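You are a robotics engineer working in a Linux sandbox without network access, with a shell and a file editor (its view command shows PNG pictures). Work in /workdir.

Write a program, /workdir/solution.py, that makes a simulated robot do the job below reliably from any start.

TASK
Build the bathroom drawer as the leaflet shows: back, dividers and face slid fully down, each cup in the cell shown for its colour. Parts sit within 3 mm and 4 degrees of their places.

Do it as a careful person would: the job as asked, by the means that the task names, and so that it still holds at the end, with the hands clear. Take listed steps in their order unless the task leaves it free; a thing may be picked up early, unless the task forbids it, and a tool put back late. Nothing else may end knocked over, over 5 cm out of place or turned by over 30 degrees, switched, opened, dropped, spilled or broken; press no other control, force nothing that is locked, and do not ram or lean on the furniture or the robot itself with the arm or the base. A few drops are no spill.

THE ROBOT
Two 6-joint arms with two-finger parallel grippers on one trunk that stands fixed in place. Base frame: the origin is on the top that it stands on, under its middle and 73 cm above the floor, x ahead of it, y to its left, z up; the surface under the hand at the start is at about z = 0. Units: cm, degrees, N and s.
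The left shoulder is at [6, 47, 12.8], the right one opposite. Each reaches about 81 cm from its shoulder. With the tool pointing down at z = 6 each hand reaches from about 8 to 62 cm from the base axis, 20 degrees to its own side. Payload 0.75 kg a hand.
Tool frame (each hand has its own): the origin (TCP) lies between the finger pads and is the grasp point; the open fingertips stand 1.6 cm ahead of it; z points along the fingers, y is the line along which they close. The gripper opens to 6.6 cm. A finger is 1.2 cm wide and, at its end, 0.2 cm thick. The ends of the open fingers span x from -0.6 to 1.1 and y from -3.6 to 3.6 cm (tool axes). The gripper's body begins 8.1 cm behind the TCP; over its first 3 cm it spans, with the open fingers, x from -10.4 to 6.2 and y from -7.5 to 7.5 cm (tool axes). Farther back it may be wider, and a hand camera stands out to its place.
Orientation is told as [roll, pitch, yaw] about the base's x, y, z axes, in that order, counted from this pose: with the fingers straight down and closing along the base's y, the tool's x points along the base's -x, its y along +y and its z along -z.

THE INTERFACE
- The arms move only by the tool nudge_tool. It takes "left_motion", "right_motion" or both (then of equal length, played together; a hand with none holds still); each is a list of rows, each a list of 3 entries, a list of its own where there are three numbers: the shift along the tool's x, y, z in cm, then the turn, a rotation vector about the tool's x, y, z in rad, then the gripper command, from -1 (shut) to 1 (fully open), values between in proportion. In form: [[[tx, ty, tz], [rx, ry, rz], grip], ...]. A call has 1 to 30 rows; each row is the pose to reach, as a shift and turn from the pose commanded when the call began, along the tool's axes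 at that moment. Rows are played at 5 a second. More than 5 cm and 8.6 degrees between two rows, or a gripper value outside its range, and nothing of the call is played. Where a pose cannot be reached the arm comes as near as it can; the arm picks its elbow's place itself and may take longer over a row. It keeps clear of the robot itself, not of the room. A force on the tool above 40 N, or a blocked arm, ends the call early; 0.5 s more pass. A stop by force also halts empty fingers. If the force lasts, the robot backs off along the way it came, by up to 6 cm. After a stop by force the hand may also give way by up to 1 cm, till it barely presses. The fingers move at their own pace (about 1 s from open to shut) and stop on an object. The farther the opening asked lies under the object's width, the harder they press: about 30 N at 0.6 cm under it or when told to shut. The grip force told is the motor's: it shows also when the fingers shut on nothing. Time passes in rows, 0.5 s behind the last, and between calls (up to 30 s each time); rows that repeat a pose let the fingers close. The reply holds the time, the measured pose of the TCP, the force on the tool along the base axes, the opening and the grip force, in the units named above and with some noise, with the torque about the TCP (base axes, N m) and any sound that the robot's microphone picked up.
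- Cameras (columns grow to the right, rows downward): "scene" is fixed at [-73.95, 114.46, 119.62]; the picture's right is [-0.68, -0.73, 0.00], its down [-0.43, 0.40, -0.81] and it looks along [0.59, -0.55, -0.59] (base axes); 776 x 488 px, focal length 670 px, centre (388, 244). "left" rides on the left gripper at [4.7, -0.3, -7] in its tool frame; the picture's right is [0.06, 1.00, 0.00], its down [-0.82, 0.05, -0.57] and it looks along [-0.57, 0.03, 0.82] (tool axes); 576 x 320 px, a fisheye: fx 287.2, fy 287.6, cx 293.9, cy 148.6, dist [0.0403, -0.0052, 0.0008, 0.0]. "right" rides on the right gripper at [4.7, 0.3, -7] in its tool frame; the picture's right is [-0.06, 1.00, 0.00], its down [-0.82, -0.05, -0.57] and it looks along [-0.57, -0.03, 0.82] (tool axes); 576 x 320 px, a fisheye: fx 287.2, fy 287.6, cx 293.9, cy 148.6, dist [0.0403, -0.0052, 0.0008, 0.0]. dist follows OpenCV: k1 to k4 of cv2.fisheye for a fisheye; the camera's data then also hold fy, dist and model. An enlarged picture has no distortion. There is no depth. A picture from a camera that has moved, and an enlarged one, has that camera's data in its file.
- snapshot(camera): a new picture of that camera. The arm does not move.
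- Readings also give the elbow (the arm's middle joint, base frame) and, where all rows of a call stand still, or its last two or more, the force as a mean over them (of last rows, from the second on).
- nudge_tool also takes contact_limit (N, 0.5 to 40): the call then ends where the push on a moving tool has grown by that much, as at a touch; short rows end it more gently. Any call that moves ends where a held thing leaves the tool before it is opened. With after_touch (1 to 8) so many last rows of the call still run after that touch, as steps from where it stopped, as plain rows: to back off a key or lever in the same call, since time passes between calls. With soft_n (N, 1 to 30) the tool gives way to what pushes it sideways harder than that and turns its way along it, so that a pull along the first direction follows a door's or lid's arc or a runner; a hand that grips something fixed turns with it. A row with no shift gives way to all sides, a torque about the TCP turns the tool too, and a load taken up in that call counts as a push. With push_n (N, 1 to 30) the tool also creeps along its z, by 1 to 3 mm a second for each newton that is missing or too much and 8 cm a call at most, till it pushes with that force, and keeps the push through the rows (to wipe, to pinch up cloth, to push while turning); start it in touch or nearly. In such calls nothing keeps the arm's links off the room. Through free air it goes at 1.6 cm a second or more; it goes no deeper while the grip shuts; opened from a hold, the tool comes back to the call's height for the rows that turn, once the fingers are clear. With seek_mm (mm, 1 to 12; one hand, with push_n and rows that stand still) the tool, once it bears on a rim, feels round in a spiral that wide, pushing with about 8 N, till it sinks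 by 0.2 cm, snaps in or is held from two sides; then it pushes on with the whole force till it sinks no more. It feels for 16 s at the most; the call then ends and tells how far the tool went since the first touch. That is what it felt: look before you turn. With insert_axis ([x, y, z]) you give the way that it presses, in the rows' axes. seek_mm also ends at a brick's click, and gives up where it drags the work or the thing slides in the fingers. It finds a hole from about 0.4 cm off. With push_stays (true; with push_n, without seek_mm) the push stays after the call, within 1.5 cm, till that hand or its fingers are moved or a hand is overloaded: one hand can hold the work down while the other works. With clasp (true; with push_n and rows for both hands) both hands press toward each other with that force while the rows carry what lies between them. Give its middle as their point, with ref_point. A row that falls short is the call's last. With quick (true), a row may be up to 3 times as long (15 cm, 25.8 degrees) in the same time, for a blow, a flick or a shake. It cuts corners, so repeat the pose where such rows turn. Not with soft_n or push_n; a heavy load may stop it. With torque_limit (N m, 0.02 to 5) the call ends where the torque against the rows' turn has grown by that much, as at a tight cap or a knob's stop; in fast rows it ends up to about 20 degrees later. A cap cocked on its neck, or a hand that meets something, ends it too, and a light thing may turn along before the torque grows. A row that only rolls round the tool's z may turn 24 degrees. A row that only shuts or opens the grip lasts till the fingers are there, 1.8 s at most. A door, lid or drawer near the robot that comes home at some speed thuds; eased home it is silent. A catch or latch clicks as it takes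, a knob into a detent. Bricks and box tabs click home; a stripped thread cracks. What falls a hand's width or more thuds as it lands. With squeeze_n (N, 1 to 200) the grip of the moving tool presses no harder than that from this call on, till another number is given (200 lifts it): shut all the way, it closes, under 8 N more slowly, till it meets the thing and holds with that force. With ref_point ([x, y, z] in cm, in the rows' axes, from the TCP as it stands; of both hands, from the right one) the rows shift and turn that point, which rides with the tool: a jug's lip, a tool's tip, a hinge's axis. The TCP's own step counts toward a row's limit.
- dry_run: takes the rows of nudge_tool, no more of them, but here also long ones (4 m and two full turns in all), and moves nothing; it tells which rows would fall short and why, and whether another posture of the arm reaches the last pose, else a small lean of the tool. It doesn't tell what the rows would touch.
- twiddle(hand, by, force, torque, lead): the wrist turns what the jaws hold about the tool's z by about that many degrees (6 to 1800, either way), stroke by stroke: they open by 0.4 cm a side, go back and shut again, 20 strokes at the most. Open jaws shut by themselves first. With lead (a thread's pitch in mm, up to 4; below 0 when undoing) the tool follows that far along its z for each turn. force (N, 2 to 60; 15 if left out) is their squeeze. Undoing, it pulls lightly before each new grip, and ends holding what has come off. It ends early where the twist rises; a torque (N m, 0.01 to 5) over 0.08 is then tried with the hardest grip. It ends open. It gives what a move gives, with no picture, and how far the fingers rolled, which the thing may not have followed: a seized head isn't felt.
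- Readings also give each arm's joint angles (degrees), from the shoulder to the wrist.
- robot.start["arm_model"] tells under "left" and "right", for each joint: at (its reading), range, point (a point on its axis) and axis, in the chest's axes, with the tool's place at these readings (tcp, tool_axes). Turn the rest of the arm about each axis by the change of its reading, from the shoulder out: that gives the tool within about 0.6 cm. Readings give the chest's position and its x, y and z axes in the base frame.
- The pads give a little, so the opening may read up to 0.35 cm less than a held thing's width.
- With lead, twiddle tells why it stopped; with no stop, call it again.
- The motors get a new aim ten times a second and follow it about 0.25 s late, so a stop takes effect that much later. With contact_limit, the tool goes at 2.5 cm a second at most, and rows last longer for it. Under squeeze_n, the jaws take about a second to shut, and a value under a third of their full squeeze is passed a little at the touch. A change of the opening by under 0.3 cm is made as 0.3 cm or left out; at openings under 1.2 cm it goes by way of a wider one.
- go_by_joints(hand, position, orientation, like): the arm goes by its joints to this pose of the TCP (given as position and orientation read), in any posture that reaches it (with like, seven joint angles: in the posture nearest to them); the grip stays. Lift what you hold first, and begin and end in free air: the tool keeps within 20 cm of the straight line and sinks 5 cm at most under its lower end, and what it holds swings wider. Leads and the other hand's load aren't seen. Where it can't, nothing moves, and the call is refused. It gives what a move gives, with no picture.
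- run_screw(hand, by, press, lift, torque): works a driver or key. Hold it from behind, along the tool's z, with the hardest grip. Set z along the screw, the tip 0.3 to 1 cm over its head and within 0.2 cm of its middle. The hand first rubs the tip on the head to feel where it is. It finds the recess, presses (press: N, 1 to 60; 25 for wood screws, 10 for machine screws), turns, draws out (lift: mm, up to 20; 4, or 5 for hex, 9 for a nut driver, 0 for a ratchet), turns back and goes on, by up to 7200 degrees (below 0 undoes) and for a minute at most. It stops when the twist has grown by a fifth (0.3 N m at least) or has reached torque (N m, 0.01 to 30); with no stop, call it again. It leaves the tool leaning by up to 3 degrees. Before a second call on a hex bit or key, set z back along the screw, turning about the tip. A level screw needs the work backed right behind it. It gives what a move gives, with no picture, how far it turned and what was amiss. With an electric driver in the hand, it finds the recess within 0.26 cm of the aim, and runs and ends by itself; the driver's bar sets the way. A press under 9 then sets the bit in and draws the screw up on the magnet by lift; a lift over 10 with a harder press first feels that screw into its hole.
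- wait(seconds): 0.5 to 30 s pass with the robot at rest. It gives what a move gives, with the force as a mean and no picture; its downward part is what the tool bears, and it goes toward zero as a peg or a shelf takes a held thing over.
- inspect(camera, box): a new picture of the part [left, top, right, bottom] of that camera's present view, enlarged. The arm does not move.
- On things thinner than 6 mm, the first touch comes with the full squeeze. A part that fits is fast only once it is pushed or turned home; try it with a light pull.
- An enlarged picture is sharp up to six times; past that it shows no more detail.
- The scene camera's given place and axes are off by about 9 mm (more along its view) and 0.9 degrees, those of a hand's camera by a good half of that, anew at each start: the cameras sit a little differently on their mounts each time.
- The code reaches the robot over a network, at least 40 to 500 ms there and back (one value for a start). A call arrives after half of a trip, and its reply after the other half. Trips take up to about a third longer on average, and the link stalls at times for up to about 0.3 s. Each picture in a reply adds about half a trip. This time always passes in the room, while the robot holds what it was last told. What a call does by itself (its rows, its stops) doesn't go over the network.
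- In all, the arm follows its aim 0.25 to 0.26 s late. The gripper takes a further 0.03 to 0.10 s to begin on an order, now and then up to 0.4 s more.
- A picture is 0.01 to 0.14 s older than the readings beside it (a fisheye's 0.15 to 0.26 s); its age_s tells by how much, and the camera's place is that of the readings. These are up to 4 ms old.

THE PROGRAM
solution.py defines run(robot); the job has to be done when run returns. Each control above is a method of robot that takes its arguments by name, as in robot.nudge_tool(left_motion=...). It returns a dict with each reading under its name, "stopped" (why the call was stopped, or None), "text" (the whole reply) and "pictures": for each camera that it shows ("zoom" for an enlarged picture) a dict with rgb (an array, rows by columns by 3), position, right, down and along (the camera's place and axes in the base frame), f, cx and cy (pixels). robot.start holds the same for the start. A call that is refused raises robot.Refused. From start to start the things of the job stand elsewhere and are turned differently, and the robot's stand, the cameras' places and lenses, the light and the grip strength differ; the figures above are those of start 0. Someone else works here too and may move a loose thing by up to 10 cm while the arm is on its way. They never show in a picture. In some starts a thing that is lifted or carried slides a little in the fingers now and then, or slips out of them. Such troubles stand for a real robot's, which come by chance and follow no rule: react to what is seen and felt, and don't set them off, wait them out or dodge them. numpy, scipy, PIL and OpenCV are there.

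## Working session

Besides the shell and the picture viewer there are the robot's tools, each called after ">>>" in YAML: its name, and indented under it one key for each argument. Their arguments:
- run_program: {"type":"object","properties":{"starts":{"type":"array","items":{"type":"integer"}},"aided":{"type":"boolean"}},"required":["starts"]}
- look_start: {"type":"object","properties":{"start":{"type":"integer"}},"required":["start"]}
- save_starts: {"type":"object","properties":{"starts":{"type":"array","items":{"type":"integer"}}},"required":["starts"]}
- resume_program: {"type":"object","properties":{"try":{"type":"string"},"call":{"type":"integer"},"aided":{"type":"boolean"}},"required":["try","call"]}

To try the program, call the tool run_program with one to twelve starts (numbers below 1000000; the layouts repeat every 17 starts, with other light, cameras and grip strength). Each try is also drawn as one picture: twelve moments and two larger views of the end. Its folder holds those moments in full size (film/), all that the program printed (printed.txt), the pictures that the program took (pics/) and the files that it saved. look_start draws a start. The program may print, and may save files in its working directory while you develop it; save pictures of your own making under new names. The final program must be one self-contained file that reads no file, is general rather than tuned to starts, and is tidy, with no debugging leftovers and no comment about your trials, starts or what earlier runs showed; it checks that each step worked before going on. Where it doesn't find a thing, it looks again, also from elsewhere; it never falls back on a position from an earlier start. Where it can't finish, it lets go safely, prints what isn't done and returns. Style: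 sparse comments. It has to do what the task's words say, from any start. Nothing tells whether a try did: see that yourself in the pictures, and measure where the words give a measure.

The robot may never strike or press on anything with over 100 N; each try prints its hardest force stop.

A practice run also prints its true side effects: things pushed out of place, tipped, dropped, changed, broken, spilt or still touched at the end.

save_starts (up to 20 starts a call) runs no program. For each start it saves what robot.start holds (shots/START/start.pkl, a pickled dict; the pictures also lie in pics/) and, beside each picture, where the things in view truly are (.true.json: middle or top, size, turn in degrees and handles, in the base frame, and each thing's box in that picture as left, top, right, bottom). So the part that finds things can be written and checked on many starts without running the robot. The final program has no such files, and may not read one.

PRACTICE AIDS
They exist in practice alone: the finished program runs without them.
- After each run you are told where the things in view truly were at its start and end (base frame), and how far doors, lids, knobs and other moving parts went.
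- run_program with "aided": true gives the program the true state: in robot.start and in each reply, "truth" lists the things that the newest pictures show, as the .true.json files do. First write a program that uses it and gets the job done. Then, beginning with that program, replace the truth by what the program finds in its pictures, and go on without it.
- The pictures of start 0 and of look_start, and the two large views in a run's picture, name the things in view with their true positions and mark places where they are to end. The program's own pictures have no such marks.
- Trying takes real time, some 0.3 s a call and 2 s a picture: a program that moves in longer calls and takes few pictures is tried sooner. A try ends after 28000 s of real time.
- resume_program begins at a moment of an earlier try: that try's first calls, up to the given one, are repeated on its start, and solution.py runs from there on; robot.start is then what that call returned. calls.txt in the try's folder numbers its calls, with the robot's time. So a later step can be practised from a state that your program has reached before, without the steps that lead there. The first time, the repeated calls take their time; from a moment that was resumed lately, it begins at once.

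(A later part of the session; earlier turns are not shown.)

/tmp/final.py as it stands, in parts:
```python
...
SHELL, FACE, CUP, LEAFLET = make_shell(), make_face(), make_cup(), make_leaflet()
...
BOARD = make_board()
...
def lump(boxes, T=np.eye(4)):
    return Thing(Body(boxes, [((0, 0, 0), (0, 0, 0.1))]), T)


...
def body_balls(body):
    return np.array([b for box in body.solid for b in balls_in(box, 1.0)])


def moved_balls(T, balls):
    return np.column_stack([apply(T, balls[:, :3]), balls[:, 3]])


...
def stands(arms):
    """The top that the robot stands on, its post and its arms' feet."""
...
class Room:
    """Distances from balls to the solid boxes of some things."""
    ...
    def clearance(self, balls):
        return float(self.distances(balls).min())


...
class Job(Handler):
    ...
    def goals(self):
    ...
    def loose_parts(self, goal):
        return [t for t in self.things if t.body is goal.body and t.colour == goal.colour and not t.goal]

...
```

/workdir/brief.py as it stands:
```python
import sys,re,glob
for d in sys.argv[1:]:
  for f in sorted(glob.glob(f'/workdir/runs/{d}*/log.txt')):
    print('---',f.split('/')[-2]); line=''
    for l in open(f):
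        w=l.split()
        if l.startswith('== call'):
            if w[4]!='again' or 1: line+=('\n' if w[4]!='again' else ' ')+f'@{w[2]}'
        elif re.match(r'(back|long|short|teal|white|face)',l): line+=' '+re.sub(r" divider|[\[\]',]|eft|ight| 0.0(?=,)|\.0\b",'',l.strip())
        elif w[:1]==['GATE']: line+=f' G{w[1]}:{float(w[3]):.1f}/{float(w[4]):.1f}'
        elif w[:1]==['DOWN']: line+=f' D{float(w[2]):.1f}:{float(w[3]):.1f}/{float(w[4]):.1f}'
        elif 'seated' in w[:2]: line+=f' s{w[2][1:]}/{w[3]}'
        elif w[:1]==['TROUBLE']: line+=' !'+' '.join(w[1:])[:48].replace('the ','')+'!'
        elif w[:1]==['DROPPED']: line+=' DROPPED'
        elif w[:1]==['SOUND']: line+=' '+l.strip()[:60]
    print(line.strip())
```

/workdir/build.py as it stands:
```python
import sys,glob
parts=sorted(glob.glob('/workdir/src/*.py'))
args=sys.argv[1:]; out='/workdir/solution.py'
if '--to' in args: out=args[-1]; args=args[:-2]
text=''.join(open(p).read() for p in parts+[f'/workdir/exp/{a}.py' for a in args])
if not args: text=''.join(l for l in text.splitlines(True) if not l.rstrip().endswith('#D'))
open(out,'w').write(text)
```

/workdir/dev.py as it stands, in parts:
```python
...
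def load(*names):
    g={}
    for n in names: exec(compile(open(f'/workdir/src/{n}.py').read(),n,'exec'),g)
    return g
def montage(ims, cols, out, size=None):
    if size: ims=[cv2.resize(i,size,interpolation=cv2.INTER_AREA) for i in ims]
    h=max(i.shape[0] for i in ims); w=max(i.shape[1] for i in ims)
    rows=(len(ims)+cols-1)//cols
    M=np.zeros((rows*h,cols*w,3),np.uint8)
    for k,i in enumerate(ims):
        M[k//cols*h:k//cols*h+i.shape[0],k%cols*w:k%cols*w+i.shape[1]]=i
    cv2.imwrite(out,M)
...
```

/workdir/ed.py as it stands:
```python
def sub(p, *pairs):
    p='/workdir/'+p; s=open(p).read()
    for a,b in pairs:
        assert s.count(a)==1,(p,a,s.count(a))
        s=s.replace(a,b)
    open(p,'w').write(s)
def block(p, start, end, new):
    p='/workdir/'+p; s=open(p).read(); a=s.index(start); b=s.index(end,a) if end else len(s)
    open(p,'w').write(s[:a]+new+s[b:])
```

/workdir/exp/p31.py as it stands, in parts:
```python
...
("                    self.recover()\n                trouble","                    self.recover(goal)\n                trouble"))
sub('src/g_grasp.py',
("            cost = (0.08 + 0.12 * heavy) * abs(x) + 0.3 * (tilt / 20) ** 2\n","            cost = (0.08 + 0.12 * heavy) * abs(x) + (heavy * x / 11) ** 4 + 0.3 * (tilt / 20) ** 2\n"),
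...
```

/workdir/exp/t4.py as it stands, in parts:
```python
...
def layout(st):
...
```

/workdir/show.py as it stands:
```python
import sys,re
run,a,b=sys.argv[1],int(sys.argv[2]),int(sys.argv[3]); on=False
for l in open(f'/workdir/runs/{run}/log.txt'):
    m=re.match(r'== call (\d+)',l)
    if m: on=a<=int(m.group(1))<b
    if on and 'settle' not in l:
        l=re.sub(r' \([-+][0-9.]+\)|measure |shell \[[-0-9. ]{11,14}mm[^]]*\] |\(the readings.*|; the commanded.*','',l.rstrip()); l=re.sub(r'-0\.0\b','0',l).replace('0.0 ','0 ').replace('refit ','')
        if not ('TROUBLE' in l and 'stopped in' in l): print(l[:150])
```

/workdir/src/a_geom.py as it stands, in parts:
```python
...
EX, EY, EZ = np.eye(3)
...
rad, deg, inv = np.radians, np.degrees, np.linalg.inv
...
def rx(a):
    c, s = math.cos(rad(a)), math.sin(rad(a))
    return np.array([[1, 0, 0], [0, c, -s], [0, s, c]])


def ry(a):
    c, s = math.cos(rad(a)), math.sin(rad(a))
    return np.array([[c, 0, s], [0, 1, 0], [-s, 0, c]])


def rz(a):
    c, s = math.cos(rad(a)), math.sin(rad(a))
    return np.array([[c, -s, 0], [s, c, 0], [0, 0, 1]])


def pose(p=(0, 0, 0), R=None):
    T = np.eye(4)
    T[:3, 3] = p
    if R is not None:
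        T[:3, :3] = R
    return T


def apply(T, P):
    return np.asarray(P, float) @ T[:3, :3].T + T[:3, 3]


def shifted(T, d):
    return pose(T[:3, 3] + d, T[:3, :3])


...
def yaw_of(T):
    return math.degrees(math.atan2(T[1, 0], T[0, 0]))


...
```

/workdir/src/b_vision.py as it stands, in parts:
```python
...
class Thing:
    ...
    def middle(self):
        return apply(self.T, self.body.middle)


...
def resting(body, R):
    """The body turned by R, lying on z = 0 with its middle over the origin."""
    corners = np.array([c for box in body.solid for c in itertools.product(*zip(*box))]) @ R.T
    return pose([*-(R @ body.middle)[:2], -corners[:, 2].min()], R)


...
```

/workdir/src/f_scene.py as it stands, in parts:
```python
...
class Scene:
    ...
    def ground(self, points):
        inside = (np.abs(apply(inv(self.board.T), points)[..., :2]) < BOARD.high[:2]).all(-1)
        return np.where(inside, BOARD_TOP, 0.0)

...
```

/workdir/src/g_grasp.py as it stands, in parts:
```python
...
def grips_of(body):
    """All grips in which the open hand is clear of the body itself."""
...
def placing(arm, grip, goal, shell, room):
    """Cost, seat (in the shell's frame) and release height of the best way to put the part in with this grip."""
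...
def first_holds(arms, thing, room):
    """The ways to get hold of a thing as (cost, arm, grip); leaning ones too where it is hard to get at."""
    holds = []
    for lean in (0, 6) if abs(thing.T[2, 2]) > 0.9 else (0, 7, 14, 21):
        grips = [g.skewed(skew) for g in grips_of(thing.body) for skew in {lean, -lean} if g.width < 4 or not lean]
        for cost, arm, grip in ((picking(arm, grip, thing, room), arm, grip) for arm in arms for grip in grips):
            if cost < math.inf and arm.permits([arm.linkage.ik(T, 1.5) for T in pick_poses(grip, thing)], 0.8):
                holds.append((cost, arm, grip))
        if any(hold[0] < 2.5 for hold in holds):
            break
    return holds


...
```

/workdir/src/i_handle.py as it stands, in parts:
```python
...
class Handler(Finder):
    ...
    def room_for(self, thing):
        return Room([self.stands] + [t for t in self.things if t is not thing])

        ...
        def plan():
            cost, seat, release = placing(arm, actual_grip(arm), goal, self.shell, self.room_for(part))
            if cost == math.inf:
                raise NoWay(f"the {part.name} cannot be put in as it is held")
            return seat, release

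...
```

```bash
cd /workdir && cat exp/t4.py | head -50; python - <<'E'
import json
for st in range(17):
    tr=json.load(open(f'/workdir/shots/{st}/pics/000_scene.true.json'))['things']
    b=[o for o in tr if 'board' in o['name']]; by=b[0]['centre'][1] if b else None
    f=lambda o:f"({o['centre'][0]:.0f},{o['centre'][1]:.0f},{o['yaw']:.0f}{',t%.0f'%o['tilt'] if o['tilt']>3 else ''})"
    print(st,by,'S',*[f(o) for o in tr if 'shell' in o['name']],'F',*[f(o) for o in tr if 'face' in o['name']],'C',*[f(o) for o in tr if 'cup' in o['name']])
E
```

```text
import sys; sys.path[:0]=['/workdir']
from dev import *
g=allsrc(); globals().update({k:v for k,v in g.items() if not k.startswith('__')})
FA=pickle.load(open('exp/faces.pkl','rb'))
def layout(st):
    class R: start=pickle.load(open(f'shots/{st}/start.pkl','rb'))
    s=Scene(R); s.unseen=[]; Arm.permits=lambda a,p,m=0: max(map(a.crowding,p))<3.5; Scene.park=lambda s,a: None
    tr=json.load(open(f'shots/{st}/pics/000_scene.true.json'))['things']
    b=[o for o in tr if 'board' in o['name']]; b=b[0] if b else dict(centre=[31.5,4],yaw=-90)
    s.board=Thing(BOARD,pose([*b['centre'][:2],0],rz(b['yaw']+90)),'board')
    s.things=[s.board]+[Thing(body,s.board.T@pose([x,y,1.2]),n) for n,body,(x,y) in RACKS]
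    if st in FA: s.things[-1].T=s.board.T@FA[st]
    for o in tr:
        c=np.array(o['centre'])
        if 'shell' in o['name']: s.shell=Thing(SHELL,pose([c[0],c[1],1.2],rz(o['yaw']))@pose([0,-10.05,0]),'shell'); s.things.append(s.shell)
        if 'leaflet' in o['name']: s.things.append(Thing(LEAFLET,pose([47.27,c[1],.33],ry(-60)@rz(-90)),'leaflet'))
        if 'cup' in o['name']:
            R=rz(o['yaw'])@ry(o['tilt'] if o['tilt']>45 else 0); s.things.append(Thing(CUP,pose(c-R@CUP.middle,R),'cup'))
    return s
def desc(arm,g,body):
    d=g.T[:3,2]; return f"{arm.side[0]}({g.T[0,3]:.0f},{g.T[2,3]:.0f};{deg(np.arccos(-d[2])):.0f}{'s%d'%g.skew if g.skew else ''})"
if __name__=='__main__':
  print({k:len(grips_of(b)) for k,b in dict(L=LONG,S=SHORT,B=BACK,F=FACE,C=CUP).items()})
  for st in [int(a) for a in sys.argv[1:]] or range(17):
    s=layout(st); t0=time.time()
    goals=[Goal('B',BACK,(0,19.2,.6),(0,180),6.4)]+[Goal('L',LONG,(0,y,.6),(0,180),6.4) for y in LONG_ROWS]+[Goal('S',SHORT,(x,9.975,.6),(90,270),6.4) for x in (-6.05,0,6.05)]
    goals+=[Goal('C',CUP,cell_middle(*c),(0,90,180,270),6.4) for c in((0,0),(3,2),(0,2),(3,0))]+[Goal('F',FACE,(0,0,0),(0,),7)]
    done=[]; line=f'{st}:'
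    for goal in goals:
        thing=[t for t in s.things if t.body is goal.body and t not in done][0]
        room=Room([s.stands]+[t for t in s.things if t is not thing])
        P={(a,gr):picking(a,gr,thing,room) for a in s.arms for gr in grips_of(goal.body)}
        Q={(a,gr):placing(a,gr,goal,s.shell,room)[0] for a in s.arms for gr in grips_of(goal.body)}
        k=min(P,key=lambda k:P[k]+Q[k]); c=P[k]+Q[k]; txt=desc(*k,goal.body)
        if c>4:
            c2,steps=best_chain(goal.body,[(v,*k) for k,v in P.items() if v<99],[(v,*k) for k,v in Q.items() if v<99],room)
            if steps and c2<c: c=c2; txt='>'.join(desc(a,gr,goal.body) for a,gr,_ in steps)
        if c>99: txt=f'NONE(p{min(P.values()):.0f},q{min(Q.values()):.0f})'
        line+=f' {goal.name}{c:.0f}'+(':'+txt if c>2.5 else '')
        thing.T=s.shell.T@goal.poses[0]; done.append(thing)
    print(line,f'{time.time()-t0:.0f}s')
0 4.0 S (26,1,80) F (27,-40,-26,t124) C (24,44,149,t18) (11,20,-177,t88) (36,40,-154) (18,28,-13)
1 4.0 S (30,4,-11) F (32,-41,-10,t75) C (20,43,88) (35,38,-90) (43,38,-90) (17,24,39)
2 4.0 S (31,4,-18) F (32,-31,0) C (18,32,79) (36,36,14) (19,24,51) (23,41,-94)
3 -6.0 S (26,-3,164) F (34,-44,0) C (17,17,-6) (18,39,-18,t88) (43,28,-90) (28,28,-90)
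4 -6.0 S (30,-5,21) F (32,-41,0) C (20,17,8) (35,28,-90) (43,28,-90) (20,38,-73,t88)
5 4.0 S (36,8,-4) F (32,-31,0) C (14,31,-81,t19) (15,23,-20,t17) (43,38,-90) (34,38,-157)
6 -6.0 S (36,-9,-95) F (32,-41,0) C (18,7,14) (12,17,14,t88) (43,28,-90) (20,30,12)
7 4.0 S (24,4,22) F (32,-31,0) C (18,30,30) (20,38,-38) (43,38,-90) (36,40,73)
8 -6.0 S (32,-10,8) F (32,-41,0) C (20,30,-90) (30,29,-66) (17,12,147) (20,22,124)
9 None S (23,3,118) F (27,-34,2) C (18,38,-138) (17,28,-129) (35,41,-64) (28,38,-90)
10 4.0 S (38,2,-81) F (32,-31,0) C (14,12,-13,t22) (34,38,-62) (43,48,174,t88) (24,41,-49)
11 4.0 S (34,4,-90) F (32,-31,0) C (14,11,-77,t24) (35,38,-90) (43,38,-90) (26,48,-75,t88)
12 -5.5 S (25,-7,-86) F (31,-41,0) C (18,39,73,t88) (18,19,-114) (35,26,-17) (28,29,-90)
13 4.1 S (31,2,-18) F (26,-41,-40,t124) C (23,41,56) (35,43,-79) (43,38,-91) (16,22,165)
14 4.0 S (34,7,94) F (32,-31,0) C (14,27,-97,t20) (19,42,-15) (43,38,-90) (26,41,-91)
15 0.1 S (19,-2,98) F (30,-35,0) C (22,37,70) (30,38,45) (41,35,-90) (18,20,-146)
16 -6.0 S (25,-7,158) F (32,-43,172) C (20,31,145) (30,29,-128) (40,27,-118) (17,16,-73)
```

```bash
cd /workdir && cat > exp/t22.py <<'E'
exec(open('/workdir/exp/t4.py').read().split("if __name__")[0])
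def clear(s,t,m):
    others=[o for o in s.things if o is not t and o is not s.board]
    room=Room(others+[lump(s.stands.body.solid[1:]),lump(BOARD.solid[1:],s.board.T)])
    return room.clearance(moved_balls(t.T,body_balls(t.body)))>m
def on_ground(s,body,R,xy):
    rest=resting(body,R); spot=np.array([*xy,0.]); gr=s.ground(apply(rest,body.corners)*(1,1,0)+spot)
    if np.ptp(gr)>0 and (gr>0).mean()<1:
        if not (s.ground(0.3*apply(rest,body.corners)*(1,1,0)+spot)>0).all(): return None
        return shifted(rest,spot+1.2*EZ)
    return shifted(rest,spot+gr[0]*EZ)
def random_layout(n):
    r=np.random.default_rng(n); s=layout([2,8,8,2,15][n%5]); s.__class__=Job; s.eyes=[]; by=s.board.T[1,3]
    face=[t for t in s.things if t.body is FACE][0]; face.T=s.board.T@pose([0,-33.3,1.2])
    s.things=[t for t in s.things if t.body is not CUP]
    while True:
        s.shell.T=pose([r.uniform(21,38),by+r.uniform(-4.5,4.5),1.2],rz(r.uniform(0,360)))@pose([0,-10.05,0])
        if clear(s,s.shell,0.3): break
    u=r.random()
    for _ in range(200 if u<0.5 else 0):
        R=rz(r.uniform(-15,15)+180*r.integers(2)) if u<0.2 else rz(r.uniform(-50,50)+180*(r.random()<.3))@rx(r.choice([124,124,75,-90]))
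        T=on_ground(s,FACE,R,(r.uniform(25,36),by-(r.uniform(36,39) if u<0.2 else r.uniform(44,52))))
        if T is not None:
            face.T=T
            if clear(s,face,0.1): break
    else: face.T=s.board.T@pose([0,-33.3,1.2])
    for k,x in enumerate((11.4,3.8,-3.8,-11.4)):
        cup=Thing(CUP,s.board.T@pose([x,34.5,1.2]),'cup'); s.things.append(cup)
        if r.random()<(0.2,0.5,0.9,0.9)[k] or not clear(s,cup,0.2):
            while True:
                xy=(r.uniform(11,24) if r.random()<.6 else r.uniform(24,44),by+r.uniform(6,47))
                off=s.ground(np.array([[*xy,0]]))[0]==0
                T=on_ground(s,CUP,rz(r.uniform(0,360))@ry(88*off),xy)
                if T is None: continue
                cup.T=T
                if clear(s,cup,0.2): break
    cells=[[(0,1),(3,1),(1,0),(2,2)],[(0,1),(3,1),(2,0),(1,2)],[(0,0),(3,2),(0,2),(3,0)]][n%3]
    s.pattern=dict(zip(cells,['teal','teal','white','white']))
    for t,c in zip([t for t in s.things if t.body is CUP],r.permutation(['teal','teal','white','white'])): t.colour=str(c)
    return s
def where(t): return f"({t.middle[0]:.0f},{t.middle[1]:.0f},{yaw_of(t.T):.0f},t{deg(np.arccos(t.T[2,2])):.0f})"
if __name__=='__main__':
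  for n in eval(sys.argv[1]):
    s=random_layout(n); line=''
    for goal in s.goals():
        (c,steps,stop),thing=min(((s.plan(goal,t),t) for t in s.loose_parts(goal)),key=lambda p:p[0][0])
        if c>999:
            room=s.room_for(thing); f=len(first_holds(s.arms,thing,room)); l=sum(placing(a,gr,goal,s.shell,room)[0]<999 for a in s.arms for gr in grips_of(goal.body))
            line+=f' {goal.name}:NONE{where(thing)}f{f}l{l}'
        elif c>18: line+=f' {goal.name}:{c:.0f}'
        thing.T=s.shell.T@goal.poses[0]; thing.goal=goal
    print(n,f'b{s.board.T[1,3]:.0f} S{where(s.shell)}',line,flush=True) if line else print(n,'ok',flush=True)
E
(timeout 570 python exp/t22.py "range(0,120,2)" > /tmp/a.txt 2>&1 & timeout 570 python exp/t22.py "range(1,120,2)" > /tmp/b.txt 2>&1; wait); cat /tmp/a.txt /tmp/b.txt | grep -c ok; cat /tmp/a.txt /tmp/b.txt | grep -v ok
```

```text
76
8 b4 S(28,3,39,t0)  face:18
16 b-6 S(31,-7,34,t0)  face:18
70 b4 S(27,6,116,t0)  teal cup:NONE(12,31,-169,t88)f0l88
76 b-6 S(27,-9,20,t0)  face:24
84 b0 S(33,4,-90,t0)  short divider:NONE(32,19,0,t0)f0l94
27 b-6 S(33,-8,44,t0)  face:19
75 b4 S(33,8,-89,t0)  short divider:NONE(34,23,0,t0)f0l96
```

```bash
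cd /workdir && python - <<'E'
from ed import *
sub('src/g_grasp.py',
('''    holds = []
    for lean in (0, 6) if abs(thing.T[2, 2]) > 0.9 else (0, 7, 14, 21):
''','''    holds, upright = [], abs(thing.T[2, 2]) > 0.9
    for lean in (0, 6, 11) if upright else (0, 7, 14, 21):
'''),
('''        if any(hold[0] < 2.5 for hold in holds):
''','''        if any(hold[0] < 2.5 or (upright and lean) for hold in holds):
'''))
E
python exp/t22.py "[84,75]"; python build.py harness
```

```text
84 b0 S(33,4,-90,t0)  short divider:NONE(32,19,0,t0)f0l94
75 b4 S(33,8,-89,t0)  short divider:NONE(34,23,0,t0)f0l96
```

>>> run_program:
  starts: [98,85,86,88,95,96,97,99,100,101,90,91]

```text
start 98: the program ran to its end; ended at 1844 s after 857 calls; force stops 0; side effects: none; picture: runs/028_start98/film.png
truly, at the start (base frame, cm): drawer shell middle [31.0, 1.7, 4.7], turned -18.0 degrees; drawer back middle [30.4, -24.7, 4.4], turned -1.0 degrees; long divider middle [30.5, -15.9, 3.5], turned -1.0 degrees; long divider middle [30.5, -20.2, 3.5], turned -1.0 degrees; short divider middle [33.2, 23.1, 3.5], turned -1.0 degrees; short divider middle [33.2, 27.1, 3.5], turned -1.0 degrees; short divider middle [33.3, 31.1, 3.5], turned -1.0 degrees; square cup middle [22.9, 41.3, 4.3], turned 56.0 degrees; square cup middle [34.6, 42.6, 4.3], turned -79.0 degrees; square cup middle [42.8, 38.4, 4.3], turned -91.0 degrees; square cup middle [16.3, 22.5, 4.3], turned 166.0 degrees; bathroom drawer face middle [25.8, -40.9, 2.3], turned -40.0 degrees; drawer kit board middle [30.9, 4.1, 1.4], turned -91.0 degrees; leaflet middle [56.8, 42.0, 13.3], turned -90.0 degrees
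truly, at the end (base frame, cm): drawer shell middle [31.1, 1.7, 4.7], turned -18.0 degrees; drawer back middle [33.9, 10.4, 5.0], turned -18.0 degrees; long divider middle [30.2, -1.3, 4.1], turned -18.0 degrees; long divider middle [32.0, 4.5, 4.1], turned -18.0 degrees; short divider middle [31.0, 1.6, 4.1], turned 72.0 degrees; short divider middle [25.3, 3.5, 4.1], turned 72.0 degrees; short divider middle [36.8, -0.2, 4.1], turned -107.0 degrees; square cup middle [22.4, 4.3, 4.9], turned -106.0 degrees; square cup middle [30.1, 8.2, 4.9], turned -18.0 degrees; square cup middle [39.7, -1.1, 4.9], turned 162.0 degrees; square cup middle [32.1, -5.1, 4.9], turned 163.0 degrees; bathroom drawer face middle [27.3, -9.9, 6.0], turned -18.0 degrees; leaflet middle [56.8, 42.0, 13.3], turned -90.0 degrees
The drawer is built. | calls 857 pics 185 t 1844.1 real 3271 cpu 446

start 85: the program ran to its end; ended at 1695 s after 733 calls; force stops 0; side effects: none; picture: runs/028_start85/film.png
truly, at the start (base frame, cm): drawer shell middle [26.2, 1.2, 4.7], turned 80.0 degrees; drawer back middle [31.5, -24.8, 4.4], turned 0.0 degrees; long divider middle [31.5, -16.0, 3.5], turned 0.0 degrees; long divider middle [31.5, -20.3, 3.5], turned 0.0 degrees; short divider middle [33.5, 23.0, 3.5], turned 0.0 degrees; short divider middle [33.5, 27.0, 3.5], turned 0.0 degrees; short divider middle [33.5, 31.0, 3.5], turned 0.0 degrees; square cup middle [24.0, 44.5, 4.0], turned 149.0 degrees; square cup middle [11.2, 20.2, 2.5], turned -177.0 degrees; square cup middle [36.0, 40.3, 4.3], turned -154.0 degrees; square cup middle [17.7, 27.6, 4.3], turned -13.0 degrees; bathroom drawer face middle [27.2, -40.0, 2.3], turned -26.0 degrees; drawer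 kit board middle [31.5, 4.0, 1.4], turned -90.0 degrees; leaflet middle [56.8, 42.0, 13.3], turned -90.0 degrees
truly, at the end (base frame, cm): drawer shell middle [26.2, 1.3, 4.7], turned 80.0 degrees; drawer back middle [17.2, 2.8, 5.0], turned -100.0 degrees; long divider middle [29.3, 0.7, 4.1], turned 80.0 degrees; long divider middle [23.3, 1.7, 4.1], turned -100.0 degrees; short divider middle [26.3, 1.3, 4.1], turned 171.0 degrees; short divider middle [25.3, -4.7, 4.1], turned -9.0 degrees; short divider middle [27.3, 7.2, 4.1], turned 171.0 degrees; square cup middle [32.7, 3.3, 4.9], turned -10.0 degrees; square cup middle [27.7, 10.0, 4.9], turned 81.0 degrees; square cup middle [20.0, -0.8, 4.9], turned -10.0 degrees; square cup middle [24.8, -7.6, 4.9], turned -9.0 degrees; bathroom drawer face middle [38.2, -0.7, 6.0], turned 80.0 degrees; leaflet middle [56.8, 42.0, 13.3], turned -90.0 degrees
The drawer is built. | calls 733 pics 165 t 1695.4 real 2955 cpu 424

start 86: the program ran to its end; ended at 1922 s after 815 calls; force stops 0; side effects: none; picture: runs/028_start86/film.png
truly, at the start (base frame, cm): drawer shell middle [30.1, 4.5, 4.7], turned -11.0 degrees; drawer back middle [31.5, -24.8, 4.4], turned 0.0 degrees; long divider middle [31.5, -16.0, 3.5], turned 0.0 degrees; long divider middle [31.5, -20.3, 3.5], turned 0.0 degrees; short divider middle [33.5, 23.0, 3.5], turned 0.0 degrees; short divider middle [33.5, 27.0, 3.5], turned 0.0 degrees; short divider middle [33.5, 31.0, 3.5], turned 0.0 degrees; square cup middle [19.6, 42.9, 4.3], turned 88.0 degrees; square cup middle [35.3, 38.5, 4.3], turned -90.0 degrees; square cup middle [42.9, 38.5, 4.3], turned -90.0 degrees; square cup middle [17.0, 24.5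, 4.3], turned 39.0 degrees; bathroom drawer face middle [31.6, -41.3, 2.0], turned -10.0 degrees; drawer kit board middle [31.5, 4.0, 1.4], turned -90.0 degrees; leaflet middle [56.8, 42.0, 13.3], turned -90.0 degrees
truly, at the end (base frame, cm): drawer shell middle [30.2, 4.4, 4.7], turned -11.0 degrees; drawer back middle [32.0, 13.4, 5.0], turned -11.0 degrees; long divider middle [30.8, 7.3, 4.1], turned -11.0 degrees; long divider middle [29.6, 1.3, 4.1], turned -11.0 degrees; short divider middle [30.2, 4.3, 4.1], turned 79.0 degrees; short divider middle [24.3, 5.4, 4.1], turned 79.0 degrees; short divider middle [36.1, 3.2, 4.1], turned -101.0 degrees; square cup middle [31.9, -2.2, 4.9], turned 168.0 degrees; square cup middle [28.4, 10.7, 4.9], turned -10.0 degrees; square cup middle [38.9, 2.5, 4.9], turned -10.0 degrees; square cup middle [21.4, 6.0, 4.9], turned -11.0 degrees; bathroom drawer face middle [27.9, -7.5, 6.0], turned -11.0 degrees; leaflet middle [56.8, 42.0, 13.3], turned -90.0 degrees
The drawer is built. | calls 815 pics 181 t 1922.0 real 3287 cpu 450

start 88: the program ran to its end; ended at 1990 s after 829 calls; force stops 0; side effects: none; picture: runs/028_start88/film.png
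truly, at the start (base frame, cm): drawer shell middle [25.5, -2.8, 4.7], turned 164.0 degrees; drawer back middle [31.5, -34.8, 4.4], turned 0.0 degrees; long divider middle [31.5, -26.0, 3.5], turned 0.0 degrees; long divider middle [31.5, -30.3, 3.5], turned 0.0 degrees; short divider middle [33.5, 13.0, 3.5], turned 0.0 degrees; short divider middle [33.5, 17.0, 3.5], turned 0.0 degrees; short divider middle [33.5, 21.0, 3.5], turned 0.0 degrees; square cup middle [17.3, 17.0, 4.3], turned -6.0 degrees; square cup middle [18.4, 38.9, 2.5], turned -18.0 degrees; square cup middle [42.9, 28.5, 4.3], turned -90.0 degrees; square cup middle [27.7, 28.5, 4.3], turned -90.0 degrees; bathroom drawer face middle [34.5, -44.4, 6.0], turned 0.0 degrees; drawer kit board middle [31.5, -6.0, 1.4], turned -90.0 degrees; leaflet middle [56.8, 32.0, 13.3], turned -90.0 degrees
truly, at the end (base frame, cm): drawer shell middle [25.6, -2.6, 4.7], turned 164.0 degrees; drawer back middle [23.0, -11.5, 5.0], turned 164.0 degrees; long divider middle [24.8, -5.5, 4.1], turned 164.0 degrees; long divider middle [26.5, 0.3, 4.1], turned -16.0 degrees; short divider middle [25.6, -2.6, 4.1], turned 73.0 degrees; short divider middle [31.4, -4.3, 4.1], turned -106.0 degrees; short divider middle [19.8, -0.9, 4.1], turned -106.0 degrees; square cup middle [24.3, 4.1, 4.9], turned 164.0 degrees; square cup middle [17.0, -0.1, 4.9], turned -109.0 degrees; square cup middle [26.8, -9.3, 4.9], turned -105.0 degrees; square cup middle [34.2, -5.3, 4.9], turned -16.0 degrees; bathroom drawer face middle [29.0, 9.0, 6.0], turned 164.0 degrees; leaflet middle [56.8, 32.0, 13.3], turned -90.0 degrees
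The drawer is built. | calls 829 pics 180 t 1990.2 real 3361 cpu 453

start 95: the program ran to its end; ended at 2297 s after 886 calls; force stops 0; side effects: none; picture: runs/028_start95/film.png
truly, at the start (base frame, cm): drawer shell middle [38.2, 2.2, 4.7], turned -81.0 degrees; drawer back middle [31.5, -24.8, 4.4], turned 0.0 degrees; long divider middle [31.5, -16.0, 3.5], turned 0.0 degrees; long divider middle [31.5, -20.3, 3.5], turned 0.0 degrees; short divider middle [33.5, 23.0, 3.5], turned 0.0 degrees; short divider middle [33.5, 27.0, 3.5], turned 0.0 degrees; short divider middle [33.5, 31.0, 3.5], turned 0.0 degrees; square cup middle [14.1, 12.3, 3.8], turned -13.0 degrees; square cup middle [34.0, 37.9, 4.3], turned -62.0 degrees; square cup middle [42.8, 48.5, 2.5], turned 174.0 degrees; square cup middle [23.6, 40.6, 4.3], turned -49.0 degrees; bathroom drawer face middle [31.5, -31.3, 6.0], turned 0.0 degrees; drawer kit board middle [31.5, 4.0, 1.4], turned -90.0 degrees; leaflet middle [56.8, 42.0, 13.3], turned -90.0 degrees
truly, at the end (base frame, cm): drawer shell middle [38.2, 2.2, 4.7], turned -81.0 degrees; drawer back middle [47.3, 3.5, 5.0], turned -81.0 degrees; long divider middle [35.2, 1.7, 4.1], turned -81.0 degrees; long divider middle [41.2, 2.7, 4.1], turned 99.0 degrees; short divider middle [38.2, 2.2, 4.1], turned 9.0 degrees; short divider middle [37.3, 8.2, 4.1], turned 10.0 degrees; short divider middle [39.1, -3.8, 4.1], turned -171.0 degrees; square cup middle [32.6, -1.6, 4.9], turned 9.0 degrees; square cup middle [43.7, 6.2, 4.9], turned -81.0 degrees; square cup middle [39.5, -6.7, 4.9], turned -81.0 degrees; square cup middle [36.9, 11.1, 4.9], turned 99.0 degrees; bathroom drawer face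 middle [26.3, 0.5, 6.0], turned -81.0 degrees; leaflet middle [56.8, 42.0, 13.3], turned -90.0 degrees
TROUBLE the right arm was stopped: stopped in row 11 (right hand): the | DROPPED back [ 32.23 -24.91  11.62] | TROUBLE the right arm was stopped: stopped in row 22 (right hand): the | DROPPED back [18.21 -0.39 22.54] | TROUBLE the back is not in the fingers | The drawer is built. | calls 886 pics 200 t 2297.1 real 3673 cpu 528

start 96: the program ran to its end; ended at 2018 s after 852 calls; force stops 0; side effects: none; picture: runs/028_start96/film.png
truly, at the start (base frame, cm): drawer shell middle [33.6, 4.0, 4.7], turned -90.0 degrees; drawer back middle [31.5, -24.8, 4.4], turned 0.0 degrees; long divider middle [31.5, -16.0, 3.5], turned 0.0 degrees; long divider middle [31.5, -20.3, 3.5], turned 0.0 degrees; short divider middle [33.5, 23.0, 3.5], turned 0.0 degrees; short divider middle [33.5, 27.0, 3.5], turned 0.0 degrees; short divider middle [33.5, 31.0, 3.5], turned 0.0 degrees; square cup middle [14.3, 10.7, 3.8], turned -77.0 degrees; square cup middle [35.3, 38.5, 4.3], turned -90.0 degrees; square cup middle [42.9, 38.5, 4.3], turned -90.0 degrees; square cup middle [26.4, 48.4, 2.5], turned -75.0 degrees; bathroom drawer face middle [31.5, -31.3, 6.0], turned 0.0 degrees; drawer kit board middle [31.5, 4.0, 1.4], turned -90.0 degrees; leaflet middle [56.8, 42.0, 13.3], turned -90.0 degrees
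truly, at the end (base frame, cm): drawer shell middle [33.7, 4.1, 4.7], turned -90.0 degrees; drawer back middle [42.9, 4.2, 5.0], turned -90.0 degrees; long divider middle [36.6, 4.2, 4.1], turned 90.0 degrees; long divider middle [30.6, 4.2, 4.1], turned 90.0 degrees; short divider middle [33.6, 4.1, 4.1], turned 0.0 degrees; short divider middle [33.6, 10.2, 4.1], turned 0.0 degrees; short divider middle [33.6, -1.9, 4.1], turned 0.0 degrees; square cup middle [33.7, 13.2, 4.9], turned -180.0 degrees; square cup middle [39.6, 7.0, 4.9], turned 90.0 degrees; square cup middle [33.7, -4.7, 4.9], turned 0.0 degrees; square cup middle [27.7, 1.1, 4.9], turned -179.0 degrees; bathroom drawer face middle [21.6, 4.0, 6.0], turned -90.0 degrees; leaflet middle [56.8, 42.0, 13.3], turned -90.0 degrees
TROUBLE the cup cannot be put in as it is held | TROUBLE the left arm was stopped: it fell short | TROUBLE the right arm was stopped: stopped in row 4 (right hand): the  | DROPPED face [ 33.04 -26.75  17.63] | The drawer is built. | calls 852 pics 189 t 2017.7 real 3354 cpu 462

start 97: the program ran to its end; ended at 2054 s after 838 calls; force stops 0; side effects: none; picture: runs/028_start97/film.png
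truly, at the start (base frame, cm): drawer shell middle [25.4, -6.7, 4.7], turned -86.0 degrees; drawer back middle [31.3, -34.3, 4.4], turned 0.0 degrees; long divider middle [31.3, -25.5, 3.5], turned 0.0 degrees; long divider middle [31.3, -29.8, 3.5], turned 0.0 degrees; short divider middle [33.3, 13.5, 3.5], turned 0.0 degrees; short divider middle [33.3, 17.5, 3.5], turned 0.0 degrees; short divider middle [33.4, 21.5, 3.5], turned 0.0 degrees; square cup middle [18.3, 38.6, 2.5], turned 73.0 degrees; square cup middle [17.9, 19.2, 4.3], turned -114.0 degrees; square cup middle [34.8, 26.5, 4.3], turned -17.0 degrees; square cup middle [27.6, 29.0, 4.3], turned -90.0 degrees; bathroom drawer face middle [31.3, -40.7, 6.0], turned 0.0 degrees; drawer kit board middle [31.3, -5.5, 1.4], turned -90.0 degrees; leaflet middle [56.8, 32.0, 13.3], turned -90.0 degrees
truly, at the end (base frame, cm): drawer shell middle [25.4, -6.7, 4.7], turned -86.0 degrees; drawer back middle [34.6, -6.2, 5.0], turned -86.0 degrees; long divider middle [28.3, -6.5, 4.1], turned -86.0 degrees; long divider middle [22.3, -6.9, 4.1], turned -87.0 degrees; short divider middle [25.3, -6.7, 4.1], turned 4.0 degrees; short divider middle [25.0, -0.7, 4.1], turned 4.0 degrees; short divider middle [25.7, -12.7, 4.1], turned -177.0 degrees; square cup middle [19.5, -10.0, 4.9], turned 4.0 degrees; square cup middle [31.3, -3.1, 4.9], turned 4.0 degrees; square cup middle [26.0, -15.7, 4.9], turned 5.0 degrees; square cup middle [24.7, 2.4, 4.9], turned 3.0 degrees; bathroom drawer face middle [13.3, -7.4, 6.0], turned -87.0 degrees; leaflet middle [56.8, 32.0, 13.3], turned -90.0 degrees
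TROUBLE the right arm was stopped: stopped in row 7 (right hand): the  | DROPPED face [ 31.51 -40.72  10.42] | The drawer is built. | calls 838 pics 193 t 2053.7 real 3361 cpu 463

start 99: the program ran to its end; ended at 2179 s after 850 calls; force stops 0; side effects: none; picture: runs/028_start99/film.png
truly, at the start (base frame, cm): drawer shell middle [33.6, 7.2, 4.7], turned 94.0 degrees; drawer back middle [31.5, -24.8, 4.4], turned 0.0 degrees; long divider middle [31.5, -16.0, 3.5], turned 0.0 degrees; long divider middle [31.5, -20.3, 3.5], turned 0.0 degrees; short divider middle [33.5, 23.0, 3.5], turned 0.0 degrees; short divider middle [33.5, 27.0, 3.5], turned 0.0 degrees; short divider middle [33.5, 31.0, 3.5], turned 0.0 degrees; square cup middle [14.1, 27.3, 3.7], turned -97.0 degrees; square cup middle [19.2, 41.7, 4.3], turned -15.0 degrees; square cup middle [42.9, 38.5, 4.3], turned -90.0 degrees; square cup middle [26.5, 41.2, 4.3], turned -91.0 degrees; bathroom drawer face middle [31.5, -31.3, 6.0], turned 0.0 degrees; leaflet middle [56.8, 42.0, 13.3], turned -90.0 degrees; drawer kit board middle [31.5, 4.0, 1.4], turned -90.0 degrees
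truly, at the end (base frame, cm): drawer shell middle [33.3, 6.8, 4.7], turned 94.0 degrees; drawer back middle [24.1, 6.1, 5.0], turned -86.0 degrees; long divider middle [30.3, 6.6, 4.1], turned 94.0 degrees; long divider middle [36.3, 7.0, 4.1], turned 94.0 degrees; short divider middle [32.8, 12.8, 4.1], turned -176.0 degrees; short divider middle [33.4, 6.8, 4.1], turned 4.0 degrees; short divider middle [33.8, 0.8, 4.1], turned 4.0 degrees; square cup middle [33.9, -2.1, 4.9], turned 95.0 degrees; square cup middle [32.7, 15.9, 4.9], turned 93.0 degrees; square cup middle [27.5, 3.4, 4.9], turned 94.0 degrees; square cup middle [39.0, 10.3, 4.9], turned -85.0 degrees; bathroom drawer face middle [45.4, 7.8, 6.0], turned 94.0 degrees; leaflet middle [56.8, 42.0, 13.3], turned -90.0 degrees
The drawer is built. | calls 850 pics 200 t 2179.2 real 3634 cpu 454

start 100: the program ran to its end; ended at 1592 s after 755 calls; force stops 0; side effects: none; picture: runs/028_start100/film.png
truly, at the start (base frame, cm): drawer shell middle [19.1, -2.0, 4.7], turned 98.0 degrees; drawer back middle [29.7, -28.7, 4.4], turned 0.0 degrees; long divider middle [29.6, -19.9, 3.5], turned 0.0 degrees; long divider middle [29.6, -24.2, 3.5], turned 0.0 degrees; short divider middle [31.4, 19.1, 3.5], turned 0.0 degrees; short divider middle [31.4, 23.1, 3.5], turned 0.0 degrees; short divider middle [31.4, 27.1, 3.5], turned 0.0 degrees; square cup middle [22.1, 37.4, 4.3], turned 70.0 degrees; square cup middle [30.5, 38.4, 4.3], turned 45.0 degrees; square cup middle [40.7, 34.6, 4.3], turned -90.0 degrees; square cup middle [17.5, 20.2, 4.3], turned -146.0 degrees; bathroom drawer face middle [29.7, -35.2, 6.0], turned 0.0 degrees; drawer kit board middle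 [29.5, 0.1, 1.4], turned -90.0 degrees; leaflet middle [56.8, 37.0, 13.3], turned -90.0 degrees
truly, at the end (base frame, cm): drawer shell middle [19.1, -1.9, 4.7], turned 98.0 degrees; drawer back middle [10.0, -3.2, 5.0], turned -82.0 degrees; long divider middle [16.1, -2.3, 4.1], turned 98.0 degrees; long divider middle [22.1, -1.5, 4.1], turned 98.0 degrees; short divider middle [19.1, -1.9, 4.1], turned -172.0 degrees; short divider middle [19.9, -7.9, 4.1], turned 8.0 degrees; short divider middle [18.3, 4.1, 4.1], turned -172.0 degrees; square cup middle [24.6, 1.8, 4.9], turned -172.0 degrees; square cup middle [13.4, -5.5, 4.9], turned -172.0 degrees; square cup middle [18.0, 7.1, 4.9], turned -171.0 degrees; square cup middle [20.4, -10.8, 4.9], turned -82.0 degrees; bathroom drawer face middle [31.0, -0.3, 6.0], turned 98.0 degrees; leaflet middle [56.8, 37.0, 13.3], turned -90.0 degrees
The drawer is built. | calls 755 pics 172 t 1592.1 real 2899 cpu 408

start 101: the program ran to its end; ended at 1908 s after 797 calls; force stops 0; side effects: none; picture: runs/028_start101/film.png
truly, at the start (base frame, cm): drawer shell middle [24.9, -7.4, 4.7], turned 158.0 degrees; drawer back middle [31.5, -34.8, 4.4], turned 0.0 degrees; long divider middle [31.5, -26.0, 3.5], turned 0.0 degrees; long divider middle [31.5, -30.3, 3.5], turned 0.0 degrees; short divider middle [33.5, 13.0, 3.5], turned 0.0 degrees; short divider middle [33.5, 17.0, 3.5], turned 0.0 degrees; short divider middle [33.5, 21.0, 3.5], turned 0.0 degrees; square cup middle [19.9, 31.4, 4.3], turned 144.0 degrees; square cup middle [30.0, 28.9, 4.3], turned -128.0 degrees; square cup middle [40.3, 27.4, 4.3], turned -118.0 degrees; square cup middle [17.2, 15.9,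 4.3], turned -73.0 degrees; bathroom drawer face middle [32.5, -43.2, 6.0], turned 172.0 degrees; drawer kit board middle [31.5, -6.0, 1.4], turned -90.0 degrees; leaflet middle [56.8, 32.0, 13.3], turned -90.0 degrees
truly, at the end (base frame, cm): drawer shell middle [25.0, -7.1, 4.7], turned 158.0 degrees; drawer back middle [21.6, -15.7, 5.0], turned 158.0 degrees; long divider middle [23.9, -9.9, 4.1], turned 158.0 degrees; long divider middle [26.1, -4.3, 4.1], turned 158.0 degrees; short divider middle [25.0, -7.1, 4.1], turned -112.0 degrees; short divider middle [30.6, -9.4, 4.1], turned -111.0 degrees; short divider middle [19.4, -4.8, 4.1], turned -112.0 degrees; square cup middle [24.6, -0.5, 4.9], turned 158.0 degrees; square cup middle [25.6, -13.8, 4.9], turned 70.0 degrees; square cup middle [16.7, -3.6, 4.9], turned 157.0 degrees; square cup middle [33.4, -10.5, 4.9], turned 159.0 degrees; bathroom drawer face middle [29.6, 4.1, 6.0], turned 158.0 degrees; leaflet middle [56.8, 32.0, 13.3], turned -90.0 degrees
The drawer is built. | calls 797 pics 185 t 1908.3 real 3328 cpu 465

start 90: the program ran to its end; ended at 1799 s after 940 calls; force stops 0; side effects: none; picture: runs/028_start90/film.png
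truly, at the start (base frame, cm): drawer shell middle [36.2, 7.9, 4.7], turned -4.0 degrees; drawer back middle [31.5, -24.8, 4.4], turned 0.0 degrees; long divider middle [31.5, -16.0, 3.5], turned 0.0 degrees; long divider middle [31.5, -20.3, 3.5], turned 0.0 degrees; short divider middle [33.5, 23.0, 3.5], turned 0.0 degrees; short divider middle [33.5, 27.0, 3.5], turned 0.0 degrees; short divider middle [33.5, 31.0, 3.5], turned 0.0 degrees; square cup middle [13.9, 31.4, 3.7], turned -81.0 degrees; square cup middle [14.6, 22.6, 3.9], turned -20.0 degrees; square cup middle [42.9, 38.5, 4.3], turned -90.0 degrees; square cup middle [33.5, 37.7, 4.3], turned -157.0 degrees; bathroom drawer face middle [31.5, -31.3, 6.0], turned 0.0 degrees; drawer kit board middle [31.5, 4.0, 1.4], turned -90.0 degrees; leaflet middle [56.8, 42.0, 13.3], turned -90.0 degrees
truly, at the end (base frame, cm): drawer shell middle [36.2, 7.9, 4.7], turned -4.0 degrees; drawer back middle [36.9, 17.0, 5.0], turned -4.0 degrees; long divider middle [36.4, 10.8, 4.1], turned -4.0 degrees; long divider middle [36.0, 4.8, 4.1], turned -4.0 degrees; short divider middle [36.2, 7.8, 4.1], turned 86.0 degrees; short divider middle [30.2, 8.2, 4.1], turned 86.0 degrees; short divider middle [42.2, 7.4, 4.1], turned -94.0 degrees; square cup middle [27.2, 8.5, 4.9], turned 177.0 degrees; square cup middle [33.6, 14.1, 4.9], turned -4.0 degrees; square cup middle [45.3, 7.2, 4.9], turned -4.0 degrees; square cup middle [38.8, 1.6, 4.9], turned -96.0 degrees; bathroom drawer face middle [35.4, -4.3, 6.0], turned -4.0 degrees; leaflet middle [56.8, 42.0, 13.3], turned -90.0 degrees
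The drawer is built. | calls 940 pics 185 t 1798.5 real 3180 cpu 448

start 91: the program ran to its end; ended at 2179 s after 845 calls; force stops 0; side effects: none; picture: runs/028_start91/film.png
truly, at the start (base frame, cm): drawer shell middle [36.5, -8.9, 4.7], turned -95.0 degrees; drawer back middle [31.5, -34.8, 4.4], turned 0.0 degrees; long divider middle [31.5, -26.0, 3.5], turned 0.0 degrees; long divider middle [31.5, -30.3, 3.5], turned 0.0 degrees; short divider middle [33.5, 13.0, 3.5], turned 0.0 degrees; short divider middle [33.5, 17.0, 3.5], turned 0.0 degrees; short divider middle [33.5, 21.0, 3.5], turned 0.0 degrees; square cup middle [18.4, 7.4, 4.3], turned 14.0 degrees; square cup middle [11.8, 17.1, 2.5], turned 14.0 degrees; square cup middle [42.9, 28.5, 4.3], turned -90.0 degrees; square cup middle [20.4, 30.5, 4.3], turned 12.0 degrees; bathroom drawer face middle [31.5, -41.3, 6.0], turned 0.0 degrees; drawer kit board middle [31.5, -6.0, 1.4], turned -90.0 degrees; leaflet middle [56.8, 32.0, 13.3], turned -90.0 degrees
truly, at the end (base frame, cm): drawer shell middle [36.5, -8.9, 4.7], turned -95.0 degrees; drawer back middle [45.6, -9.8, 5.0], turned -95.0 degrees; long divider middle [39.4, -9.2, 4.1], turned 85.0 degrees; long divider middle [33.4, -8.6, 4.1], turned -95.0 degrees; short divider middle [37.0, -2.9, 4.1], turned -5.0 degrees; short divider middle [36.4, -8.9, 4.1], turned -6.0 degrees; short divider middle [35.9, -14.9, 4.1], turned -5.0 degrees; square cup middle [37.2, 0.2, 4.9], turned -5.0 degrees; square cup middle [35.7, -18.0, 4.9], turned 175.0 degrees; square cup middle [42.6, -6.4, 4.9], turned -94.0 degrees; square cup middle [30.2, -11.5, 4.9], turned 86.0 degrees; bathroom drawer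 face middle [24.4, -7.8, 6.0], turned -95.0 degrees; leaflet middle [56.8, 32.0, 13.3], turned -90.0 degrees
TROUBLE no free way for the right arm | The drawer is built. | calls 845 pics 186 t 2178.3 real 3413 cpu 434
```

```bash
cd /workdir && ls runs/028_start95 runs/028_start95/film | head -50; python brief.py 028_start95 028_start96 028_start91 028_start99 | grep -e '!' -e '---' | cut -c1-520
```

```text
runs/028_start95:
calls.txt
ck112.pkl
ck143.pkl
ck231.pkl
ck297.pkl
ck345.pkl
ck407.pkl
ck470.pkl
ck49.pkl
ck553.pkl
ck637.pkl
ck64.pkl
ck683.pkl
ck718.pkl
ck761.pkl
ck82.pkl
ck826.pkl
ck876.pkl
d
film
film.png
log.txt
pics
printed.txt
rec.pkl
solution.py

runs/028_start95/film:
00_0s.png
01_69s.png
02_140s.png
03_237s.png
04_348s.png
05_552s.png
06_757s.png
07_1163s.png
08_1360s.png
09_1597s.png
10_1980s.png
11_2297s.png
--- 028_start95
@64 back 5.4 (r -4 5.5 36) !right arm was stopped: stopped in row 11 (ri! @82 DROPPED back 6.2 (r -2 0.9 180) (l 2 5.5 24) SOUND 111 {'heard': 'thud'} !right arm was stopped: stopped in row 22 (ri! @112 DROPPED back 13.2 (r -11.4 1.3 3.2 90) (l 0 5.5 24) !back is not in fingers! @143 back 11.7 (r -6.9 1.3 3.2 90) (l 0 5.5 24) G6.4:5.7/5.8 G5.8:5.0/5.1 D0.0:0.3/0.4 s.81/0.10
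@683 white cup 1.6 (l 0.2 5.9 12) !left arm cannot make a straight move! @718 white cup 0.8 (l -0.5 -0.1 6.7 24) G4.5:3.6/3.6 D0.0:0.2/0.3 s.99/0.06
--- 028_start96
@679 white cup 1.6 (l 0 0.2 5.9 12) !cup cannot be put in as it is held! @701 white cup 5.5 (l 0 -0.1 6.4 2)  10. -11.   0. !left arm was stopped: it fell short! @704 white cup 11.8 (l 0 -0.1 6.4 2) (r -0 -0.4 1.4 135) (l 0.7 5.7 36) G4.5:3.8/3.9 D0.6:0.4/0.4 s.92/0.20
@772 face 0.8 (r 0 -0.8 9 12) !right arm was stopped: stopped in row 4 (rig! @787 DROPPED face 2.9 (r 0 -0.8 9 36) G5.4:4.1/4.2 D0.0:0.3/0.4 s.92/0.17
--- 028_start91
@278 short 8 (l -6.5 3.6 50) (r 0 3.6 12) !no free way for right arm! @309 short 0.4 (r 0 3.5 12) G6.4:5.5/5.5 G2.2:1.4/1.4 D0.0:0.2/0.3 s.87/0.11
--- 028_start99
```

```bash
cd /workdir && python show.py 028_start95 64 144 | cut -c1-170; grep -h "STOP.*held\|STOP.*the h" runs/0[12]*/log.txt | cut -c1-170 | head -3; grep -c DROPPED runs/0[12]*/log.txt | grep -v ":0"
```

```text
== call 64 t=234.5 back
  #6 back 0.86
back 5.4 [('right', [-4.0, 0.0, 5.5], 36)]
  #7 back 0.95
  gripped 0.84 0.9 [-0.3 -0.1 0.3mm 0 -0.2 -0.0d] [0.5 1.7 0.1]
  STOP 81 nudge_tool stopped in row 11 (right hand): the held thing left the tool
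== call 82 t=274.6 again
  DROPPED back [ 32.23 -24.91  11.62]
  #8 back 0.90
  #9 back 0.88
back 6.2 [('right', [-2.0, 0.0, 0.9], 180), ('left', [2.0, 0.0, 5.5], 24)]
  #10 back 0.90
  gripped 0.84 0.9 [-0.1 0.1 -0.1mm 0.2 0.1 0.1d] [ 0.9  1.2 -0.1]
  STOP 111 nudge_tool stopped in row 22 (right hand): the held thing left the tool
  SOUND 111 {'heard': 'thud'}
== call 112 t=358.6 again
  DROPPED back [18.21 -0.39 22.54]
  #11 back 0.92
  #12 back 0.92
back 13.2 [('right', [-11.4, 1.3, 3.2], 90), ('left', [0.0, 0.0, 5.5], 24)]
  #13 back 0.75
  gripped 0 6.4 [0.7 -2.3 0.9mm 0.2 -0.2 -0.4d] [-0.8 -0.5  0.3]
  TROUBLE the back is not in the fingers
== call 143 t=465.0 again
  #14 back 0.34
  #15 back 0.95
  #16 back 0.72
back 11.7 [('right', [-6.9, 1.3, 3.2], 90), ('left', [0.0, 0.0, 5.5], 24)]
  #17 back 0.94
  gripped 6.34 6.4 [1.2 -0.6 -0.1mm 0.2 0 0.1d] [ 0.  -0.5  0.3]
  #18 0.89 0.90 0.86 0.62 slid [1.3 0.8 1.0mm 0.8 0.3 0.6d]
  gripped 0.84 0.9 [0.1 -0.5 -0.1mm 0.2 0.1 -0.1d] [0.1 0.3 0. ]
  #19 0.79 0.79 0.78 0.75 slid [-0.7 0.8 0.1mm -0.6 -0.2 -0.0d] at [-1.3 -3.1 88.9mm -0.2 0 0.2d]
  #20 0.83 0.84 0.81 0.75 slid [0.3 0.1 0.8mm -0.1 0.1 -0.0d] at [-0.1 -0.1 66.6mm -0.1 0 0.1d]
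  #21 0.84 0.85 0.80 0.74 slid [-0.1 -0.4 -0.6mm -0.3 -0.2 0.1d] at [0 0 57.5mm -0.3 0.1 -0.1d]
  GATE 6.4 0 5.73 5.78 [-0.6  0.  -2.5]
  #22 0.84 0.85 0.81 0.75 slid [0 -0.2 0.1mm -0.1 -0.2 -0.1d] at [0.5 -0.3 50.6mm -0.1 0 -0.1d]
  GATE 5.8 0 5.05 5.07 [-1.6  1.1 -2.6]
  #23 0.82 0.84 0.79 0.74 slid [0.2 0.2 -0.3mm -0.1 0.3 0.3d] at [0.5 -0.9 3.4mm -0.3 -0.1 0.0d]
  DOWN 0 0 0.32 0.37 [-0.1  0.5 -0.7]
  #24 seated 0.81 0.10 [-0.1 -0.3 0.6mm -0.4 -0.2 0.2d]
  STOP 305 nudge_tool stopped in row 11 (right hand): the held thing left the tool; the commanded pose is now the measured one
  STOP 385 nudge_tool stopped in row 15 (left hand): the held thing left the tool; the commanded pose is now the measured one
  STOP 793 nudge_tool stopped in row 6 (right hand): the held thing left the tool; the commanded pose is now the measured one
runs/015_start4/log.txt:1
runs/018_start36/log.txt:1
runs/024_start53/log.txt:1
runs/024_start60/log.txt:1
runs/025_start80/log.txt:1
runs/025_start82/log.txt:2
runs/025_start84/log.txt:1
runs/028_start95/log.txt:2
runs/028_start96/log.txt:1
runs/028_start97/log.txt:1
```

```bash
cd /workdir && python - <<'E'
from dev import *
import re
fs=sorted(glob.glob('runs/028_start95/d/*.jpg'))[:20]
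L=open('runs/028_start95/log.txt').read()
ns=[int(m) for m in re.findall(r'#(\d+) refit back',L)]
print(ns)
montage([cv2.imread(f'runs/028_start95/d/{n:03d}.jpg') for n in ns[2:8]],3,'/tmp/m.png',(430,430))
E
```

```text
[6, 7, 8, 9, 10, 11, 12, 13, 14, 15, 16, 17]
```

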